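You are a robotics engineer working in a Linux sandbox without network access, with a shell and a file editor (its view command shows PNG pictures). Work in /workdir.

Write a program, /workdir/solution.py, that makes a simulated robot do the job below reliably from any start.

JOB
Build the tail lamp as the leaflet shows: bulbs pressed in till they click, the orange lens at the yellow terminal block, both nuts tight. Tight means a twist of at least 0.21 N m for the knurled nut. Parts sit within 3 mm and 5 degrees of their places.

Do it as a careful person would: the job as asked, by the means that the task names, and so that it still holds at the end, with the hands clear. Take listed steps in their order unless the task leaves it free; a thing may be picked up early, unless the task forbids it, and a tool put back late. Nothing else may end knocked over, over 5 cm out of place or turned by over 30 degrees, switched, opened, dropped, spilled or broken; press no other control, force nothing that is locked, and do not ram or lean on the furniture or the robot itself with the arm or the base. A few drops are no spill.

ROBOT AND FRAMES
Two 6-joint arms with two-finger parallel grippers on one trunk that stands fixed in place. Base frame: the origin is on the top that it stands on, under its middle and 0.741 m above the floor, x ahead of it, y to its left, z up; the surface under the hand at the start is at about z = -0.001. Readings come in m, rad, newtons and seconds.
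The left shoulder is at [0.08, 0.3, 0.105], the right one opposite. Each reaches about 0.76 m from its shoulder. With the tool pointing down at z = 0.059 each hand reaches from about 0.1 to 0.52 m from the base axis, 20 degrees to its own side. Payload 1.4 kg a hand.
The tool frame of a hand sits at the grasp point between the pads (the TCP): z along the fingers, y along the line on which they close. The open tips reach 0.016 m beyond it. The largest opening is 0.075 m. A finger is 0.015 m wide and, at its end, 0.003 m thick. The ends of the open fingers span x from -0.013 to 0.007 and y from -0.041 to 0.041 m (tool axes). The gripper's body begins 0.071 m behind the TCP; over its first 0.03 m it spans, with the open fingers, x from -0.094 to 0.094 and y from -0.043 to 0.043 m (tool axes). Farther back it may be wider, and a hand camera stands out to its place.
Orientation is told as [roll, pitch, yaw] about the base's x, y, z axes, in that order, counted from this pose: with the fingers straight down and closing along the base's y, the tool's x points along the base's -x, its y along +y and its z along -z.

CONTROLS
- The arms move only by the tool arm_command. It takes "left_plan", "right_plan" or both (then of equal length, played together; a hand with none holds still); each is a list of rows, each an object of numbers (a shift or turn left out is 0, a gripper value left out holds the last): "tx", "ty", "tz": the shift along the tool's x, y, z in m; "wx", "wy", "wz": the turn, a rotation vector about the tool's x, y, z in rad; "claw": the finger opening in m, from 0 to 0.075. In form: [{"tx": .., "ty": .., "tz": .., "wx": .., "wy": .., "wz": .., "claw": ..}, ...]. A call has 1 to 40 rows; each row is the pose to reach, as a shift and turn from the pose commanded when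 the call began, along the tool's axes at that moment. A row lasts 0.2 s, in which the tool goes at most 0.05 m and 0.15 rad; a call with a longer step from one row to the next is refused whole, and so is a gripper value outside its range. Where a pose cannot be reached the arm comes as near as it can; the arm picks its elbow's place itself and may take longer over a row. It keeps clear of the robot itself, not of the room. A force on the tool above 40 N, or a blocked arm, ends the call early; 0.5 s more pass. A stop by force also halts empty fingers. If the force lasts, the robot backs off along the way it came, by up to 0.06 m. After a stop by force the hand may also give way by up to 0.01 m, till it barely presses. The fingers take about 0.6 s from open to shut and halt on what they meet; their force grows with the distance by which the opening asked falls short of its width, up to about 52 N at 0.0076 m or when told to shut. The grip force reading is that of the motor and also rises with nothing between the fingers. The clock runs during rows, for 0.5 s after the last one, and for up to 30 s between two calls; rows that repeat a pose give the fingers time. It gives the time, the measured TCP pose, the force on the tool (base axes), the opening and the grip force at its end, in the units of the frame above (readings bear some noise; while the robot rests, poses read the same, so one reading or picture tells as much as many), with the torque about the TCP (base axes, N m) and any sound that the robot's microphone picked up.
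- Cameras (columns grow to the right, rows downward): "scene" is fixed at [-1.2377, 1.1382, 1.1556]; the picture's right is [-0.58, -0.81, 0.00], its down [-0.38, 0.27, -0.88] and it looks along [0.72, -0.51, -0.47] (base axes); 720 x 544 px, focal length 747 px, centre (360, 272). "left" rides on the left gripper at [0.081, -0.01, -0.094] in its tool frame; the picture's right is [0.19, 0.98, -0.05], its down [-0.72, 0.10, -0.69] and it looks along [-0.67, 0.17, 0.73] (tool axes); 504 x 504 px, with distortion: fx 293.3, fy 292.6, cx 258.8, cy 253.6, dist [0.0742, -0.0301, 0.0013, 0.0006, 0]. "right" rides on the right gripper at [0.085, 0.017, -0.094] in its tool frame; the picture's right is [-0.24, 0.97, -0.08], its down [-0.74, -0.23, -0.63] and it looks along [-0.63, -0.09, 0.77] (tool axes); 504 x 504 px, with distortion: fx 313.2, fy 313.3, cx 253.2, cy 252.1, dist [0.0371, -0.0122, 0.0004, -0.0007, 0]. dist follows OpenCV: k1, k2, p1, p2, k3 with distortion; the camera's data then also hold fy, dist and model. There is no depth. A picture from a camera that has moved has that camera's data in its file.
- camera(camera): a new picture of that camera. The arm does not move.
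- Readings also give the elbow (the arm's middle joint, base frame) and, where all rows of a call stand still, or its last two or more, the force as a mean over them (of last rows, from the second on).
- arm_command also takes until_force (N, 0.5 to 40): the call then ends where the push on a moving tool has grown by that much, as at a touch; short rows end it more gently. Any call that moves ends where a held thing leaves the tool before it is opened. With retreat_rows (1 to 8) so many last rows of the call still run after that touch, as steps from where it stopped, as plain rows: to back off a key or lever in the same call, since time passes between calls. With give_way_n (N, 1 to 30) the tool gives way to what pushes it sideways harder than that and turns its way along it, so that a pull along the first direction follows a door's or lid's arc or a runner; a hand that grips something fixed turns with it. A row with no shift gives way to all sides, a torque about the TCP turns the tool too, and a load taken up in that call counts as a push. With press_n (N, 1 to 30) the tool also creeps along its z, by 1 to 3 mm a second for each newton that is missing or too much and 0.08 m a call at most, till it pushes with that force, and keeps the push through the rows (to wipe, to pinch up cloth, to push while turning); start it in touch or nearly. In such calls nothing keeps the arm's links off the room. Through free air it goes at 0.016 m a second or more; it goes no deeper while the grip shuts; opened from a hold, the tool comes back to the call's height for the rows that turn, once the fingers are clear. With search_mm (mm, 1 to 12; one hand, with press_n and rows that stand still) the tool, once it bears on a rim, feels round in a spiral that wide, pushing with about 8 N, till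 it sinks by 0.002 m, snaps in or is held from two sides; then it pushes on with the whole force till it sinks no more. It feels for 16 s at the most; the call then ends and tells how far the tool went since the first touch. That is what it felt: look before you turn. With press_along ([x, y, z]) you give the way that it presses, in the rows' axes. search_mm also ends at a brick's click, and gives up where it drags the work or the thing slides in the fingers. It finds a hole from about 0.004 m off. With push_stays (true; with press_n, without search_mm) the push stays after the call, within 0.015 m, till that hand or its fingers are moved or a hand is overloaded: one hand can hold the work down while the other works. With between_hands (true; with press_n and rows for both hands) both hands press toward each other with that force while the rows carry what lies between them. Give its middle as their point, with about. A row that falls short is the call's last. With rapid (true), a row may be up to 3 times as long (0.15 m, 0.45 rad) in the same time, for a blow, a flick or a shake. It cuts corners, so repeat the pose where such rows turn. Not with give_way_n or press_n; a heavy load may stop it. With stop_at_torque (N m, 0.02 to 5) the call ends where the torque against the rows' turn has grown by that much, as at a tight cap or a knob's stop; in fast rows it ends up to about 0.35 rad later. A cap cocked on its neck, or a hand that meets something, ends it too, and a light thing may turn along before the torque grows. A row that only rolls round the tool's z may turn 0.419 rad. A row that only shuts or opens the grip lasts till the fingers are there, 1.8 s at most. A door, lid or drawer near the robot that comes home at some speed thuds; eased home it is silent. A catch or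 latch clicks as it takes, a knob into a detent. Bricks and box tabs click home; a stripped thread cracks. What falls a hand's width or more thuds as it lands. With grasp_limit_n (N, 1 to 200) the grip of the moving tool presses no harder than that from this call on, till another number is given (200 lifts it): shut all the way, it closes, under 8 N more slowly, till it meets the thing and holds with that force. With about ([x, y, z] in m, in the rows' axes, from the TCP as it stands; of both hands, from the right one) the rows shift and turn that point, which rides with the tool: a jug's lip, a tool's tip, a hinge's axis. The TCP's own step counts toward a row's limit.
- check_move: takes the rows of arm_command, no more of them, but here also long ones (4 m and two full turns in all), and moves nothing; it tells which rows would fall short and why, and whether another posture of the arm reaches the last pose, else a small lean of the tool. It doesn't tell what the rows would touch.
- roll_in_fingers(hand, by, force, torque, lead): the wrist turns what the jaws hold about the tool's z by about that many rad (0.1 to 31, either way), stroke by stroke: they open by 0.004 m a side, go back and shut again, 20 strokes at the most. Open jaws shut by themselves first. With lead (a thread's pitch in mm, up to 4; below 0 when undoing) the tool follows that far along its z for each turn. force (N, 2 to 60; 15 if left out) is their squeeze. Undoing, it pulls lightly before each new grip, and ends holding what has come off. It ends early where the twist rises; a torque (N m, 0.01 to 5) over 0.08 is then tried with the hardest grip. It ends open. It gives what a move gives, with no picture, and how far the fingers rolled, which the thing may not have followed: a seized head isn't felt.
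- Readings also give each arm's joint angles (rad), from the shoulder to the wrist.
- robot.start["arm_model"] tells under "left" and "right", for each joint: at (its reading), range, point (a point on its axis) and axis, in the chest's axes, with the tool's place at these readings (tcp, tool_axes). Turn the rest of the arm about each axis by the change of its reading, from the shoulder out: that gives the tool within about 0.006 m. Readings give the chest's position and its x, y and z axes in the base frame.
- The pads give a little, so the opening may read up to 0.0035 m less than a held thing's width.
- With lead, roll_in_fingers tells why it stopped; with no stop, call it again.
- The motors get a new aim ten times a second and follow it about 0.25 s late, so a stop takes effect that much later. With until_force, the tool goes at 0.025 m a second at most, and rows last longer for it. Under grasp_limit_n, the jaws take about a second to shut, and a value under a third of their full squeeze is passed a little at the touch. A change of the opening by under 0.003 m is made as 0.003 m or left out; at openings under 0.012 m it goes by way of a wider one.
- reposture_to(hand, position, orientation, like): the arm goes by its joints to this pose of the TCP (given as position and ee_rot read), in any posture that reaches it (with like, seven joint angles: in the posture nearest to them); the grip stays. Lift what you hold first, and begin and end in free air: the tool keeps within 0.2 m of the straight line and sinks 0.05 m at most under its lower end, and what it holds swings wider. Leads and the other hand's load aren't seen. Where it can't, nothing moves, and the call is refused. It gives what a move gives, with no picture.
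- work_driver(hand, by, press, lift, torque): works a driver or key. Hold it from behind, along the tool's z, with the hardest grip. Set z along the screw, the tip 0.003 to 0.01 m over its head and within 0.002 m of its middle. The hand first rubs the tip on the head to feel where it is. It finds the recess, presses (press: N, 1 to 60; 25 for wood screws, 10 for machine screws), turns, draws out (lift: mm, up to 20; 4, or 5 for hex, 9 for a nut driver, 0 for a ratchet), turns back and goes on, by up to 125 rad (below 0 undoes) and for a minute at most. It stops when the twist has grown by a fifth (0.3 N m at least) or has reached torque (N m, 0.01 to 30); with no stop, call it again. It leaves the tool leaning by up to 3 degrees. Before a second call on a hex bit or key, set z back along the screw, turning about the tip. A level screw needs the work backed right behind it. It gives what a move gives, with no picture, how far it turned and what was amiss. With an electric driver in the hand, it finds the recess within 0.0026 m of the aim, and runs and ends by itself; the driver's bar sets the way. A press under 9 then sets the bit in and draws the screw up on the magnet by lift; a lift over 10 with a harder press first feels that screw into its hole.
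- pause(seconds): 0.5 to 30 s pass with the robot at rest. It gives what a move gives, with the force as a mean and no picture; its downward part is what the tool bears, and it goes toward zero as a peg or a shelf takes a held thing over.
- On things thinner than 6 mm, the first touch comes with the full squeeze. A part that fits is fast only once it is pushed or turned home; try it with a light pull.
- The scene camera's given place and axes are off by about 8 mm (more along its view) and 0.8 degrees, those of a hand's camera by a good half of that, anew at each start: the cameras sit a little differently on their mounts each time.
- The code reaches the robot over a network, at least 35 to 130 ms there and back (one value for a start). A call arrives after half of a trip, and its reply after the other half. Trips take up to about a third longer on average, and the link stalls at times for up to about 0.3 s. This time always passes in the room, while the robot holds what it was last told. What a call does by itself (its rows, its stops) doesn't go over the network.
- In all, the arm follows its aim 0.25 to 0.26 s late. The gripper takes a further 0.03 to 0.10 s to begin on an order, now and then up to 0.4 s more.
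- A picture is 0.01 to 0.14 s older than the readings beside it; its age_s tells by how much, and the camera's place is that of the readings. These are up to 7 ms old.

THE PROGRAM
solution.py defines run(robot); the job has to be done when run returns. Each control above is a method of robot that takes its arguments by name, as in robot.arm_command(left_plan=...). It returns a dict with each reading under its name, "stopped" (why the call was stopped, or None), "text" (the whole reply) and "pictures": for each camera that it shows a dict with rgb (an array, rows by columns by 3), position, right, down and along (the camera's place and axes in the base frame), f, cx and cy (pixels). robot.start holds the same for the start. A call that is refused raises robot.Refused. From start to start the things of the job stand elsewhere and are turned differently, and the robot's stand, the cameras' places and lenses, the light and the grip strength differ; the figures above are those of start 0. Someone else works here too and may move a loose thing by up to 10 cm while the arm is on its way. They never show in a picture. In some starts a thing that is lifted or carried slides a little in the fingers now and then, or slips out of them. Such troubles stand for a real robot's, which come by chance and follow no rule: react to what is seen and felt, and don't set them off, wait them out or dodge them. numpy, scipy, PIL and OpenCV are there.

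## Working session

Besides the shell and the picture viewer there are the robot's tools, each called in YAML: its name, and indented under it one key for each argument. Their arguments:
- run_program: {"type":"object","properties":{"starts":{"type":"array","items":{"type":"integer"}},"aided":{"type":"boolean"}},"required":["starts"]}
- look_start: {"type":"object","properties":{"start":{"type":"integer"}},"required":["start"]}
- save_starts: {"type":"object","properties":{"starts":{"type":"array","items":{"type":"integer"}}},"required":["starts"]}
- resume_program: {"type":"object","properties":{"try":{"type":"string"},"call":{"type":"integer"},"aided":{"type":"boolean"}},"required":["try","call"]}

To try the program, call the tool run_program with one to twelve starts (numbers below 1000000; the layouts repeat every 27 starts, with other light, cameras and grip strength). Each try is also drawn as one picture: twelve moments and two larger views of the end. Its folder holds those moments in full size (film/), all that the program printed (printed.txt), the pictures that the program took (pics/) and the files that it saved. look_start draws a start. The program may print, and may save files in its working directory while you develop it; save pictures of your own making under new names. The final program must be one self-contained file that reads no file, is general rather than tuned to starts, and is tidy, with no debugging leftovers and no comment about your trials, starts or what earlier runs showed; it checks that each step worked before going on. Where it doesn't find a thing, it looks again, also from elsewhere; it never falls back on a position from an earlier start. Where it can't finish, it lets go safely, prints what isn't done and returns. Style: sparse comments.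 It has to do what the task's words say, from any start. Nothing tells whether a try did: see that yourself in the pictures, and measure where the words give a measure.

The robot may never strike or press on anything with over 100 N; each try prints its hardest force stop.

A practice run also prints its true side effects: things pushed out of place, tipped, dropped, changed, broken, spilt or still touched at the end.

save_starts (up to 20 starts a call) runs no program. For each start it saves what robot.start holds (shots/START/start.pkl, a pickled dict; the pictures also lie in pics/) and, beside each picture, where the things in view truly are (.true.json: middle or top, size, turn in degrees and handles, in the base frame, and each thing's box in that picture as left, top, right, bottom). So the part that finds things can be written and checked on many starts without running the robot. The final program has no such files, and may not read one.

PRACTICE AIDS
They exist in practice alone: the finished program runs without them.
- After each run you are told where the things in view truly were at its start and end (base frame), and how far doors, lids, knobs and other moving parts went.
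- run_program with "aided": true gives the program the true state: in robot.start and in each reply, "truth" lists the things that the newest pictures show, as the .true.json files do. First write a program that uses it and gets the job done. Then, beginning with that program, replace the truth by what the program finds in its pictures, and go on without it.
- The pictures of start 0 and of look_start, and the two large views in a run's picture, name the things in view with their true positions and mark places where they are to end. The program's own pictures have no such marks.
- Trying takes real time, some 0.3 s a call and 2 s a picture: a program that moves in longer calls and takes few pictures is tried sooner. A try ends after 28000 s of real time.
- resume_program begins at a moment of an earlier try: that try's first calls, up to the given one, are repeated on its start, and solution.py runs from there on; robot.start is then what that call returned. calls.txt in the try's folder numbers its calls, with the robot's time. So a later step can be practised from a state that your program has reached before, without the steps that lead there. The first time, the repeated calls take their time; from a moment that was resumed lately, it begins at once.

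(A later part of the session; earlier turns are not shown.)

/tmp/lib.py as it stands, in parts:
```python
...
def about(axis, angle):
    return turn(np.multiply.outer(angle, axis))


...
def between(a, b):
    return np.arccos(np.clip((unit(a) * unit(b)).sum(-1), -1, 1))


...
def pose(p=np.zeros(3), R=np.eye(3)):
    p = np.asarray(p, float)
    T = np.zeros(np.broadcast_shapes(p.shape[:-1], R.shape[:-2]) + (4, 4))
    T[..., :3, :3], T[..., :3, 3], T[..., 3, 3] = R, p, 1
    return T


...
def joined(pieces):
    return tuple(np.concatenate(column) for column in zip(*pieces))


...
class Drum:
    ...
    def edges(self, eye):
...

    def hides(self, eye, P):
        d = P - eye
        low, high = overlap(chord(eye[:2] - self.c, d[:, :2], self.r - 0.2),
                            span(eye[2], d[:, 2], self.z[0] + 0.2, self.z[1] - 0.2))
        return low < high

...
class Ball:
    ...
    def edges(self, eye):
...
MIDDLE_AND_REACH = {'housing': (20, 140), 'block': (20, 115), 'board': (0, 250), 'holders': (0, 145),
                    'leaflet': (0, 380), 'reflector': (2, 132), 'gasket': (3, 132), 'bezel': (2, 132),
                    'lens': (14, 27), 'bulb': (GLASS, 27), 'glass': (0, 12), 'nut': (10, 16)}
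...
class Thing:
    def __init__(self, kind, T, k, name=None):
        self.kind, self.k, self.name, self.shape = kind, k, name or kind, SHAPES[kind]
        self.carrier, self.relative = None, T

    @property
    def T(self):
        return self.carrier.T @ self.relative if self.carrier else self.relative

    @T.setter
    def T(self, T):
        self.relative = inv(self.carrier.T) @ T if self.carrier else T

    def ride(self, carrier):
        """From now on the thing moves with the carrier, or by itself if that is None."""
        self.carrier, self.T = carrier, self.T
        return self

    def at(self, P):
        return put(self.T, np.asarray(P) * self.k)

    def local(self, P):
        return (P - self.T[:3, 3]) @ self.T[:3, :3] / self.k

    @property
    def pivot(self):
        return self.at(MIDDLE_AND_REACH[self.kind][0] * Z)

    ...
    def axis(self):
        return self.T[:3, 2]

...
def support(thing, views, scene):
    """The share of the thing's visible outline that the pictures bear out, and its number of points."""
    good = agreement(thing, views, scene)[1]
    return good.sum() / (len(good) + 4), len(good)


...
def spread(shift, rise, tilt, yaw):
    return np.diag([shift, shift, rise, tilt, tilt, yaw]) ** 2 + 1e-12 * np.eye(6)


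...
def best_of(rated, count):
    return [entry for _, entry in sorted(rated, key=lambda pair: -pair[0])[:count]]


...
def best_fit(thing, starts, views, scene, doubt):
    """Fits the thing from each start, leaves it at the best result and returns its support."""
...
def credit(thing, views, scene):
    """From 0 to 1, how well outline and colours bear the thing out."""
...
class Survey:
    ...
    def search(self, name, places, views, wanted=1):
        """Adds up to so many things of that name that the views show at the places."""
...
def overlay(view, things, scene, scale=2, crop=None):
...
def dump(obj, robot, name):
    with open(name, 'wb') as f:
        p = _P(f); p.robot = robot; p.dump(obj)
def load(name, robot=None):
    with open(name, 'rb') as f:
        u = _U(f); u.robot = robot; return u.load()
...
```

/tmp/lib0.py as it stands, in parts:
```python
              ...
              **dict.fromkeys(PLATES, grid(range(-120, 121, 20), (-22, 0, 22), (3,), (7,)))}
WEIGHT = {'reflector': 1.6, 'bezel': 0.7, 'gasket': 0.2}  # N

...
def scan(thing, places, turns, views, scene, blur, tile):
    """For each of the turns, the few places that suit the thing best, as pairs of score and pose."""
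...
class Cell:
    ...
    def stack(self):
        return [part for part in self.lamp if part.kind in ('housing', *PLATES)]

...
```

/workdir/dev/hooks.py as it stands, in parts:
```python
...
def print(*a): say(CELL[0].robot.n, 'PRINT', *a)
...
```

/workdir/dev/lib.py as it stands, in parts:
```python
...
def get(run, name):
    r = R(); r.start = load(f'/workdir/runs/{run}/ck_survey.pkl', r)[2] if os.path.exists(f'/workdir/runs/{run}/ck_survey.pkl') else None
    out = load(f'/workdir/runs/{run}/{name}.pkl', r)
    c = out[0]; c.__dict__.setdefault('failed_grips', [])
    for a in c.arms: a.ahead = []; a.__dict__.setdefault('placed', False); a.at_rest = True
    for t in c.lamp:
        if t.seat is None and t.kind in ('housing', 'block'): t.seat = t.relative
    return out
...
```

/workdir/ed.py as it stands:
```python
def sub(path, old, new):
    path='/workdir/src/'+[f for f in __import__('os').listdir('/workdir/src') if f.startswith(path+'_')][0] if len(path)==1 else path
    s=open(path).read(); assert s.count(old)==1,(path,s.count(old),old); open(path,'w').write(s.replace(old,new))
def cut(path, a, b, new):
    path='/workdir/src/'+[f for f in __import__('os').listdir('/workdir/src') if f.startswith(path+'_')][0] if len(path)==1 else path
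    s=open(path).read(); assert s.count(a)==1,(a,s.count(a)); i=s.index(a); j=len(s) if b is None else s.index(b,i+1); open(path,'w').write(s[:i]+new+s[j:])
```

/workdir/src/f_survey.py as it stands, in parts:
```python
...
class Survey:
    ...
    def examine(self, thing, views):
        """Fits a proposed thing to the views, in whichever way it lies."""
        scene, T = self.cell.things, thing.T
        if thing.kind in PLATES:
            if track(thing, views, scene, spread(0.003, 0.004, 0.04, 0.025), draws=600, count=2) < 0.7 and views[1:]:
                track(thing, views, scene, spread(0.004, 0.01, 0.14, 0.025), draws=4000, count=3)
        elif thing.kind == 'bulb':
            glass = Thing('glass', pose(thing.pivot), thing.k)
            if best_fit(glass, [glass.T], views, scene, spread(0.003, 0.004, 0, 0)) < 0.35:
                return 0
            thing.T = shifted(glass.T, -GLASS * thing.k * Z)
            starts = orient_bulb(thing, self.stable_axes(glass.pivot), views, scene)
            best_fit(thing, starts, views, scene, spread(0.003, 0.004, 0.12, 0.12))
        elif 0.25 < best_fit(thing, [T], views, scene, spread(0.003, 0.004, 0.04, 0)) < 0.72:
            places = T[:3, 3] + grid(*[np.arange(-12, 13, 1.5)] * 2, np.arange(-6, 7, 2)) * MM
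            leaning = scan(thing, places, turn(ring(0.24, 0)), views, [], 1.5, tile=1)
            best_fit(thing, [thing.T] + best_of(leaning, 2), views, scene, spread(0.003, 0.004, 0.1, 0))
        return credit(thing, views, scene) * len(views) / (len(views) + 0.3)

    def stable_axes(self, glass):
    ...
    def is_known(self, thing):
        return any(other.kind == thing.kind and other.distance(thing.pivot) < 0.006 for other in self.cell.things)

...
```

```bash
cd /workdir; for s in 263 265 267 242 241 243 244 245; do echo "== $s"; grep -h "PRINT\|EXC" runs/055_start$s/log.txt | cut -c1-130; done
```

```text
== 263
820 PRINT The tail lamp is built.
== 265
858 PRINT The tail lamp is built.
== 267
894 PRINT The tail lamp is built.
== 242
388 PRINT Setback: the red lens is no longer where it was seen.
540 PRINT Setback: the bezel was stuck where it lay.
905 PRINT The tail lamp is built.
== 241
348 PRINT Setback: the orange lens is no longer where it was seen.
525 PRINT Setback: the right arm was stopped on its way.
600 PRINT Setback: the left arm was stopped on its way.
710 PRINT Setback: the nut was not found.
821 PRINT Setback: the nut was not found.
931 PRINT Setback: the nut was not found.
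1041 PRINT Setback: the nut was not found.
1151 PRINT Setback: the nut was not found.
1261 PRINT Setback: the nut was not found.
1371 PRINT Setback: the nut was not found.
1481 PRINT Setback: the nut was not found.
1591 PRINT Setback: the nut was not found.
1701 PRINT Setback: the nut was not found.
1811 PRINT Setback: the nut was not found.
1811 PRINT Stopped: too many attempts failed.
1813 PRINT Not fitted: nut, nut.
== 243
596 PRINT Setback: the red lens does not go in.
1111 PRINT The tail lamp is built.
== 244
850 PRINT The tail lamp is built.
== 245
703 PRINT Setback: the nut has slipped.
813 PRINT Setback: the nut was not found.
923 PRINT Setback: the nut was not found.
1033 PRINT Setback: the nut was not found.
1143 PRINT Setback: the nut was not found.
1253 PRINT Setback: the nut was not found.
1363 PRINT Setback: the nut was not found.
1473 PRINT Setback: the nut was not found.
1583 PRINT Setback: the nut was not found.
1693 PRINT Setback: the nut was not found.
1803 PRINT Setback: the nut was not found.
1913 PRINT Setback: the nut was not found.
1913 PRINT Stopped: too many attempts failed.
1915 PRINT Not fitted: nut.
```

```bash
cd /workdir; awk '$1+0>=515 && $1+0<=630 || (p && /^ /) {print; p=1; next} {p=0}' runs/055_start241/log.txt | grep -v "settle\|CHECKPOINT" | cut -c1-230; echo; awk '$1+0>=680 && $1+0<=735 || (p && /^ /) {print; p=1; next} {p=0}' runs/055_start245/log.txt | grep -v "settle\|CHECKPOINT" | cut -c1-230; ls runs/055_start241/*.jpg | sed -n '/o05[89]/,/o066/p' | xargs -n1 basename | tr '\n' ' '; cat crop2.py
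```

```text
520 LIFT bezel 17.2 [-0.1, 0.0, -5.3] [-0.01, -0.09, 0.01]
525 arm_command {'stopped': 'stopped in row 5 (right hand): the held thing left the tool; the commanded pose is now the measured one', 'stopped in row 5 (right hand)': 'the held thing left the tool; the commanded pose is now the m
525 PRINT Setback: the right arm was stopped on its way.
525 STEP bezel 0 cpu 61
533 SEARCH bezel [array([ 423.11, -247.38,   23.11])] [0.75 0.58 0.34] cpu 67
533 GRASP right bezel [ 423.11 -247.38   23.11] [-0.01  0.02  1.  ] cost 4.8 tilt -24.0 gap 73
  track grasp bezel 0.88 credit 0.88 [ 1.04  0.7   0.41 -2.74  5.33  0.69]
543 LIFT bezel 16.1 [0.2, 0.4, -4.1] [-0.04, -0.05, -0.01]
553 observe bezel [ 2.48  2.54 93.89] ax [-0.7   0.43] yaw 179.36 sup [  0.76 315.     0.78 232.     0.65  16.     0.59  44.  ] trim [ 0.38  0.06 -0.44 -0.6   0.28  0.16] grip [-17.73  -0.23  22.97] [-0.23 24.54  0.02] H [247.18 1
557 observe bezel [ 2.4   0.28 78.88] ax [-0.88  0.31] yaw -179.95 sup [  0.79 315.     0.74 231.     0.39  12.     0.58  36.  ] trim [ 0.01  0.52 -0.87 -1.37  0.26  1.34] grip [-17.69  -0.24  22.94] [-0.28 24.55  0.03] H [247.22 
562 observe bezel [-0.66  2.01 58.92] ax [-0.1 -0.7] yaw 179.74 sup [  0.79 316.     0.79 210.     0.7   13.     0.5   36.  ] trim [ 0.25  0.46  0.03 -0.31  0.21 -0.85] grip [-17.75  -0.21  23.33] [-0.07 25.25 -0.04] H [247.21 172
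566 observe bezel [ 0.39 -0.36 70.36] ax [-0.02  0.25] yaw -179.92 sup [  0.73 314.     0.77 226.     0.29  10.     0.51  36.  ] trim [-0.51  0.92 -0.21 -0.96  0.06  1.56] grip [-17.42  -0.19  23.03] [-0.27 25.24  0.01] H [247.2  
571 observe bezel [ 0.04 -0.36 44.65] ax [0.31 0.35] yaw 179.97 sup [  0.81 266.     0.73 195.     0.18  12.     0.48  38.  ] trim [ 0.43  0.84 -0.14 -0.52 -0.37 -0.25] grip [-17.87  -0.17  22.96] [-0.42 24.91  0.06] H [247.27 172
  track verify bezel 0.85 credit 0.86 [-0.03 -0.17  0.1  -1.15  0.26 -0.03]
578 VERIFY bezel 0.85 [ 0.36  0.01 38.11] ax [-0.11  0.02] yaw 179.98
578 STEP nut -112.0 cpu 73
581 GRASP left nut [258.39 411.07  17.17] [-0.01 -0.    1.  ] cost 1.9 tilt 0.0 gap 42
  track grasp nut 0.86 credit 0.86 [  0.97   0.11  -0.8  -45.49   5.4   -9.92]
  track check_hold nut 0.65 credit 0.65 [ 1.    0.81 -1.18  0.65 13.11 26.55]
600 arm_command {'stopped': 'stopped in row 9 (left hand): the held thing left the tool; the commanded pose is now the measured one', 'stopped in row 9 (left hand)': 'the held thing left the tool; the commanded pose is now the mea
600 PRINT Setback: the left arm was stopped on its way.
603 STEP nut -112.0 cpu 73
611 SEARCH nut [] [0.45 0.32 0.3 ] cpu 74
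619 SEARCH nut [] [0.5  0.4  0.34] cpu 75
627 SEARCH nut [] [0.34 0.28 0.27] cpu 76

689 VERIFY nut 0.77 [-112.45    0.16   42.42] ax [ 0.55 -0.39] yaw -0.03
689 STEP nut 112.0 cpu 77
691 GRASP left nut [312.16 376.64   8.25] [ 0.01 -0.    1.  ] cost 2.8 tilt 0.0 gap 42
  track grasp nut 0.72 credit 0.72 [ 0.23  1.15 -0.84  0.62  2.82  0.51]
703 arm_command {'stopped': 'stopped in row 5 (left hand): the held thing left the tool; the commanded pose is now the measured one', 'stopped in row 5 (left hand)': 'the held thing left the tool; the commanded pose is now the mea
703 PRINT Setback: the nut has slipped.
706 STEP nut 112.0 cpu 77
714 SEARCH nut [] [0.41 0.29 0.17] cpu 78
722 SEARCH nut [] [0.34 0.29 0.28] cpu 79
730 SEARCH nut [] [0.41 0.29 0.14] cpu 79
o0587_grasp_nut.jpg o0596_check_hold_nut.jpg o0611_hunt_nut.jpg o0619_hunt_nut.jpg o0627_hunt_nut.jpg o0635_hunt_nut.jpg o0643_hunt_nut.jpg o0651_hunt_nut.jpg o0659_hunt_nut.jpg o0667_hunt_nut.jpg import sys,glob,cv2,numpy as np
cols,w=int(sys.argv[1]),int(sys.argv[2]); ims=[]
for a in sys.argv[3:]:
    for f in sorted(glob.glob('/workdir/runs/'+a)):
        im=cv2.imread(f); im=cv2.resize(im,(w,round(w*im.shape[0]/im.shape[1])),interpolation=cv2.INTER_AREA)
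        cv2.putText(im,f.split('start')[-1][:28],(3,14),0,.5,(0,255,255),1); ims.append(im)
h=max(i.shape[0] for i in ims); ims=[np.vstack([i,np.zeros((h-i.shape[0],w,3),np.uint8)]) for i in ims]
while len(ims)%cols: ims.append(0*ims[0])
cv2.imwrite('/workdir/v/a.jpg',np.vstack([np.hstack(ims[i:i+cols]) for i in range(0,len(ims),cols)]))
```

```bash
cd /workdir; python3 crop2.py 1 1200 '055_start241/o0611*' '055_start245/o0714*'; ls runs/055_start241/film; ls runs/055_start241 | grep -v "^o\|^d\|^ck"
```

```text
00_0s.png
01_59s.png
02_108s.png
03_202s.png
04_317s.png
05_495s.png
06_726s.png
07_898s.png
08_1105s.png
09_1438s.png
10_1769s.png
11_2180s.png
calls.pkl
calls.txt
film
film.png
log.txt
pics
printed.txt
solution.py
```

View /workdir/v/a.jpg

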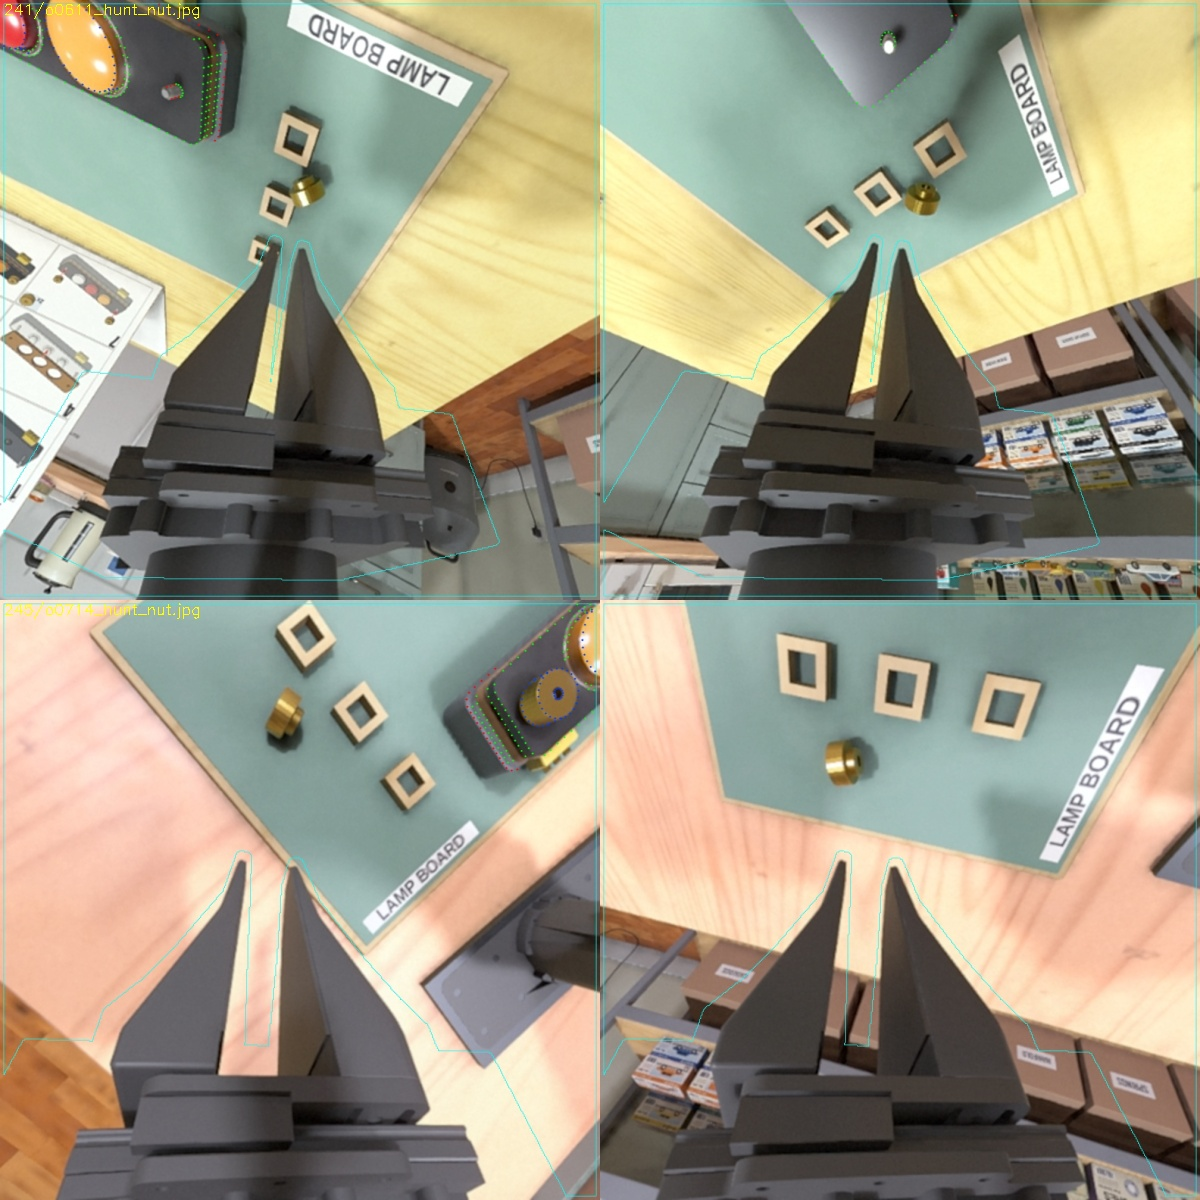

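```bash
cd /workdir; export OMP_NUM_THREADS=1; cp -r src src_055
python3 - <<'E'
from ed import *
sub('b','''WEIGHT = {''','''RESTS = {'bulb': (80,), 'nut': (90, 48, 180), 'lens': (107, 57, 180)}  # degrees of tilt once fallen; the side comes first
WEIGHT = {''')
sub('b','''    def hides(self, eye, P):
        eye, P = self.local(eye), self.local(P)
''','''    @property
    def fallen(self):
        return self.axis[2] < 0.75

    def tipped(self, tilt):
        """The pose over a spot of ground that the thing touches when it leans by so many degrees."""
        R, P = about(Y, np.radians(tilt)), joined([part.edges(1000 * Y) for part in self.shape])[0]
        aside, lowest = R[..., 0, 2] * MIDDLE_AND_REACH[self.kind][0], (R[..., 2, :] @ P.T).min(-1)
        return pose(-self.k * np.stack([aside, 0 * aside, lowest], -1), R)

    def hides(self, eye, P):
        eye, P = self.local(eye), self.local(P)
''')
sub('f','''            best_fit(thing, [thing.T] + best_of(leaning, 2), views, scene, spread(0.003, 0.004, 0.1, 0))
        return credit(thing, views, scene) * len(views) / (len(views) + 0.3)
''','''            starts = [thing.T] + best_of(leaning, 2) + self.falls(thing, views)
            best_fit(thing, starts, views, scene, spread(0.003, 0.004, 0.1, 0.1))
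        return credit(thing, views, scene) * len(views) / (len(views) + 0.3)

    def falls(self, thing, views):
        """The likeliest poses in which the thing may lie fallen over near where it is."""
        places, starts = self.places(thing.pivot, [thing.reach] * 2, 0.0015), []
        for tilt in RESTS[thing.kind]:
            guesses = []
            for T in pose(R=about(Z, np.radians(range(0, 360, 15 if tilt < 180 else 360)))) @ thing.tipped(tilt):
                guesses += scan(thing, places + T[:3, 3], [T[:3, :3]], views, [], 1.5, tile=1)
            starts += best_of(guesses, 2)
        return starts
''')
E
cd dev; cat > t78.py <<'E'
# replay hunts: python3 t78.py RUN name [max]
from lib import *
import glob
SEEN = []
_ex = Survey.examine
def ex(self, t, views):
    r = _ex(self, t, views); SEEN.append((r, t, views)); return r
Survey.examine = ex
run = sys.argv[1]; near = np.array(eval(sys.argv[2])); ims = []
for f in sorted(glob.glob(f'/workdir/runs/{run}/d*_hunt.pkl'))[:int(sys.argv[3])]:
    cell, views, name, places, r = load(f, R())
    for t in r: cell.things.remove(t)
    spot = places.mean(0)
    if len(near) and norm(spot[:2] - near) > 0.12: continue
    s = Survey(cell); SEEN.clear(); t0 = time.process_time()
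    r = s.search(name, s.places(spot, (0.16, 0.16)), views, 1, [cell.last_seen.get(name, cell.board.T)])
    SEEN.sort(key=lambda e: -e[0])
    print(f[-13:-9], name, f'{time.process_time() - t0:.1f}s', ' | '.join(f'{m:.2f} s{support(t, v, cell.things)[0]:.2f}/{len(v)} {np.round(t.pivot * 1e3)} t{np.degrees(between(t.axis, Z)):.0f} a{np.degrees(np.arctan2(t.axis[1], t.axis[0])):.0f}' for m, t, v in SEEN[:2]), flush=True)
    if SEEN: ims.append(np.vstack([overlay(v, [SEEN[0][1]], cell.things, 3, (SEEN[0][1].pivot, 150 if name == 'nut' else 220)) for v in views]))
if ims: cv2.imwrite(f'/workdir/v/{run[-3:]}.jpg', np.hstack(ims[:8]))
E
python3 t78.py 055_start245 '[.306,.384]' 55 > /tmp/a.txt & python3 t78.py 055_start241 '[.29,.385]' 55; wait; cat /tmp/a.txt; python3 -c "
import cv2,numpy as np
a,b=cv2.imread('/workdir/v/241.jpg'),cv2.imread('/workdir/v/245.jpg'); w=min(a.shape[1],b.shape[1]); cv2.imwrite('/workdir/v/a.jpg',np.vstack([a[:,:w],b[:,:w]]))"
```

```text
0359 orange lens 2.6s 0.62 s0.81/1 [411. 235.  19.] t0 a177 | 0.47 s0.63/1 [405. 239.  24.] t17 a171
0611 nut 1.6s 0.70 s0.81/2 [280. 376.  20.] t89 a44 | 0.42 s0.55/1 [369. 472.  11.] t51 a-4
0619 nut 1.6s 0.69 s0.79/2 [280. 376.  20.] t89 a44 | 0.44 s0.58/1 [369. 468.  11.] t50 a3
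0627 nut 1.6s 0.51 s0.66/1 [376. 466.  10.] t96 a177 | 0.51 s0.79/2 [279. 376.  20.] t90 a44
0721 nut 1.4s 0.64 s0.74/2 [280. 376.  21.] t88 a45 | 0.36 s0.42/2 [213. 454.  22.] t84 a91
0729 nut 1.6s 0.68 s0.78/2 [280. 376.  20.] t88 a44 | 0.64 s0.73/2 [199. 466.   9.] t91 a-179
0737 nut 1.6s 0.43 s0.55/1 [361. 468.  10.] t90 a179 | 0.33 s0.38/2 [276. 460.  12.] t97 a-88
0832 nut 1.6s 0.66 s0.75/2 [280. 376.  20.] t88 a45 | 0.63 s0.82/1 [415. 434.  21.] t6 a36
0840 nut 1.6s 0.66 s0.76/2 [280. 376.  20.] t88 a45 | 0.53 s0.69/1 [367. 469.  11.] t47 a0
0848 nut 0.7s 0.70 s0.91/1 [279. 376.  19.] t91 a43 | 0.44 s0.50/2 [413. 466.  12.] t98 a-88
0942 nut 1.2s 0.78 s0.90/2 [280. 376.  20.] t89 a43 | 0.42 s0.54/1 [259. 476.  11.] t95 a-177
0950 nut 1.8s 0.65 s0.75/2 [280. 376.  20.] t89 a44 | 0.60 s0.69/2 [257. 355.  16.] t93 a2
0958 nut 1.7s 0.73 s0.84/2 [279. 376.  20.] t90 a44 | 0.47 s0.54/2 [328. 461.  12.] t82 a94
1052 nut 2.0s 0.73 s0.84/2 [280. 376.  20.] t89 a44 | 0.41 s0.54/2 [245. 355.  18.] t91 a-179
0714 nut 0.9s 0.72 s0.83/2 [328. 385.  12.] t90 a23 | 0.36 s0.46/1 [211. 444.   3.] t93 a3
0722 nut 0.7s 0.41 s0.75/2 [329. 385.  11.] t88 a23 | 0.33 s0.43/1 [259. 436.  11.] t90 a-75
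0730 nut 0.9s 0.71 s0.82/2 [329. 385.  12.] t89 a22 | 0.33 s0.38/2 [365. 449.   2.] t93 a-77
0824 nut 1.0s 0.70 s0.81/2 [329. 385.  12.] t89 a23 | 0.44 s0.58/1 [270. 462.   3.] t89 a4
0832 nut 1.0s 0.49 s0.76/2 [329. 385.  11.] t91 a23 | 0.41 s0.48/2 [349. 447.   3.] t88 a92
0840 nut 1.7s 0.77 s0.89/2 [332. 388.   6.] t90 a22 | 0.76 s0.72/2 [332. 388.   6.] t90 a22
0934 nut 0.8s 0.67 s0.77/2 [329. 385.  12.] t90 a23 | 0.20 s0.23/2 [250. 449.  -1.] t0 a-146
0942 nut 0.5s 0.23 s0.70/2 [329. 385.  12.] t88 a23 | 0.19 s0.22/2 [291. 450.   0.] t0 a98
0950 nut 0.7s 0.65 s0.85/1 [324. 389.  12.] t88 a23 | 0.15 s0.46/2 [ 64. 285.   4.] t47 a-122
1044 nut 0.9s 0.70 s0.80/2 [329. 385.  12.] t90 a24 | 0.19 s0.24/2 [250. 447.  -3.] t0 a-20
1052 nut 0.6s 0.69 s0.79/2 [330. 386.  11.] t88 a21 | 0.15 s0.19/1 [438. 497.   1.] t0 a119
1060 nut 0.9s 0.67 s0.88/1 [330. 387.   8.] t90 a21 | 0.37 s0.42/2 [201. 442.   4.] t95 a-178
1154 nut 0.8s 0.73 s0.84/2 [329. 385.  12.] t87 a22 | 0.40 s0.46/2 [224. 438.   3.] t86 a94
1162 nut 0.8s 0.46 s0.71/2 [329. 385.  11.] t91 a23 | 0.19 s0.22/2 [266. 447.  -1.] t0 a-104
1170 nut 0.8s 0.75 s0.86/2 [328. 386.  11.] t88 a21 | 0.73 s0.67/2 [328. 386.  11.] t89 a22Traceback (most recent call last):
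  File "/workdir/dev/t78.py", line 20, in <module>
    if ims: cv2.imwrite(f'/workdir/v/{run[-3:]}.jpg', np.hstack(ims[:8]))
                                                      ~~~~~~~~~^^^^^^^^^
    return _nx.concatenate(arrs, 1, dtype=dtype, casting=casting)
           ~~~~~~~~~~~~~~~^^^^^^^^^^^^^^^^^^^^^^^^^^^^^^^^^^^^^^^
ValueError: all the input array dimensions except for the concatenation axis must match exactly, but along dimension 0, the array at index 0 has size 440 and the array at index 1 has size 300
[ WARN:0@0.006] global loadsave.cpp:275 findDecoder imread_('/workdir/v/241.jpg'): can't open/read file: check file path/integrity
Traceback (most recent call last):
  File "<string>", line 3, in <module>
    a,b=cv2.imread('/workdir/v/241.jpg'),cv2.imread('/workdir/v/245.jpg'); w=min(a.shape[1],b.shape[1]); cv2.imwrite('/workdir/v/a.jpg',np.vstack([a[:,:w],b[:,:w]]))
                                                                                 ^^^^^^^
AttributeError: 'NoneType' object has no attribute 'shape'
```

View /workdir/v/a.jpg

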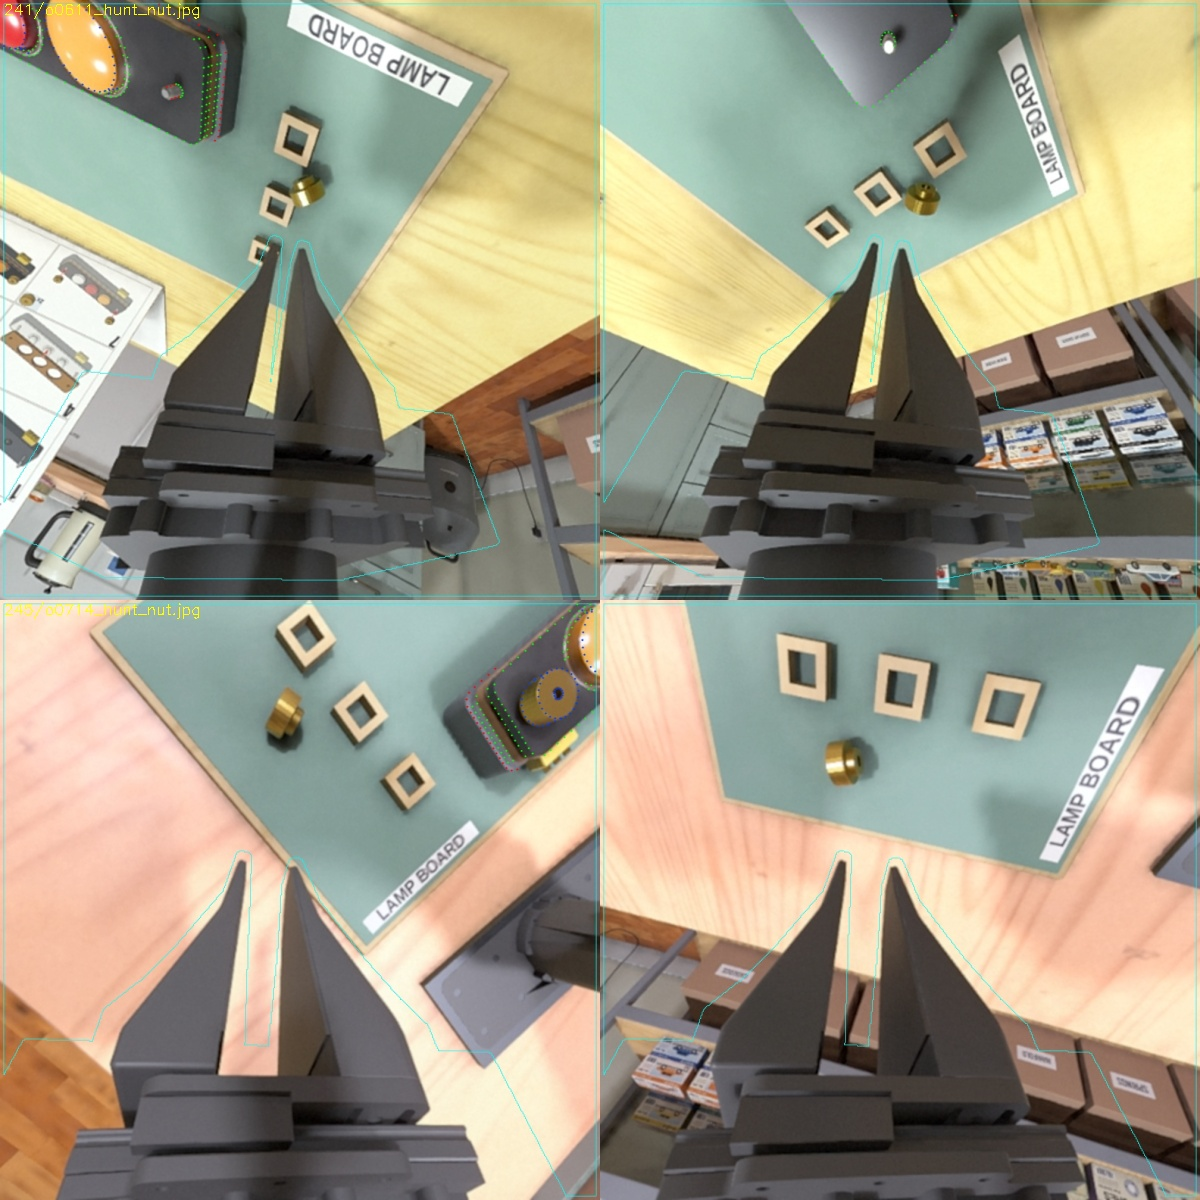

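```bash
cd /workdir/dev; export OMP_NUM_THREADS=1; cat > t79.py <<'E'
# collect nut candidates from hunts -> /tmp/cand_RUN.pkl
from lib import *
import glob
SEEN = []
_ex = Survey.examine
def ex(self, t, views):
    r = _ex(self, t, views); SEEN.append((r, t, views)); return r
Survey.examine = ex
run = sys.argv[1]; out = []
for f in sorted(glob.glob(f'/workdir/runs/{run}/d*_hunt.pkl')):
    cell, views, name, places, r = load(f, R())
    if name != 'nut': continue
    s = Survey(cell); SEEN.clear()
    s.search(name, s.places(places.mean(0), (0.16, 0.16)), views, 1, [cell.last_seen.get(name, cell.board.T)])
    for m, t, v in SEEN:
        if support(t, v, [x for x in cell.things if x.name != 'nut'])[0] > 0.5: out.append((f, t.T, [views.index(x) for x in v]))
pickle.dump(out, open(f'/tmp/cand_{run}.pkl', 'wb')); print(len(out))
E
python3 t79.py 055_start245 & python3 t79.py 055_start241; wait
cat > t80.py <<'E'
from lib import *
rows = []
for run, true in (('055_start241', (.280, .376)), ('055_start245', (.329, .385))):
    for f, T, vi in pickle.load(open(f'/tmp/cand_{run}.pkl', 'rb')):
        cell, views, name, places, r = load(f, R()); t = Thing('nut', T, cell.k); v = [views[i] for i in vi]
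        if Survey(cell).is_known(t): continue
        ok = norm(t.pivot[:2] - true) < 0.008 and abs(t.axis[2]) < 0.2
        rows.append((ok, credit(t, v, cell.things), len(v), overlay(v[0], [t], cell.things, 3, (t.pivot, 120)), f[-17:-9]))
for ok in (True, False):
    sel = sorted([r for r in rows if r[0] == ok], key=lambda r: -r[1]); print(ok, ' '.join(f'{r[1]:.2f}/{r[2]}' for r in sel[:70 if ok else 14]))
fal = sorted([r for r in rows if not r[0]], key=lambda r: -r[1])[:8]; tru = sorted([r for r in rows if r[0]], key=lambda r: r[1])[:8]
cv2.imwrite('/workdir/v/b.jpg', np.vstack([np.hstack([r[3] for r in x]) for x in (fal, tru)]))
E
python3 t80.py
```

```text
190
271
True 0.91/1 0.90/2 0.90/2 0.89/2 0.88/2 0.88/1 0.87/1 0.87/1 0.87/2 0.87/2 0.86/1 0.86/1 0.86/2 0.85/2 0.85/2 0.85/1 0.85/2 0.85/2 0.84/2 0.84/2 0.84/2 0.84/2 0.84/2 0.84/2 0.84/2 0.84/2 0.84/1 0.84/2 0.83/2 0.83/1 0.83/2 0.83/2 0.83/2 0.83/2 0.83/2 0.82/1 0.82/2 0.82/2 0.82/2 0.82/1 0.81/2 0.81/2 0.81/2 0.81/2 0.80/1 0.80/2 0.80/2 0.80/2 0.80/2 0.79/2 0.79/2 0.79/2 0.79/2 0.79/2 0.79/2 0.78/2 0.78/2 0.78/2 0.78/2 0.78/2 0.77/2 0.77/2 0.77/2 0.76/2 0.76/2 0.76/2 0.76/2 0.75/2 0.75/2 0.75/2
False 0.80/1 0.77/1 0.77/1 0.77/1 0.75/1 0.74/1 0.74/1 0.73/2 0.73/1 0.73/1 0.73/1 0.73/1 0.71/1 0.71/1
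```

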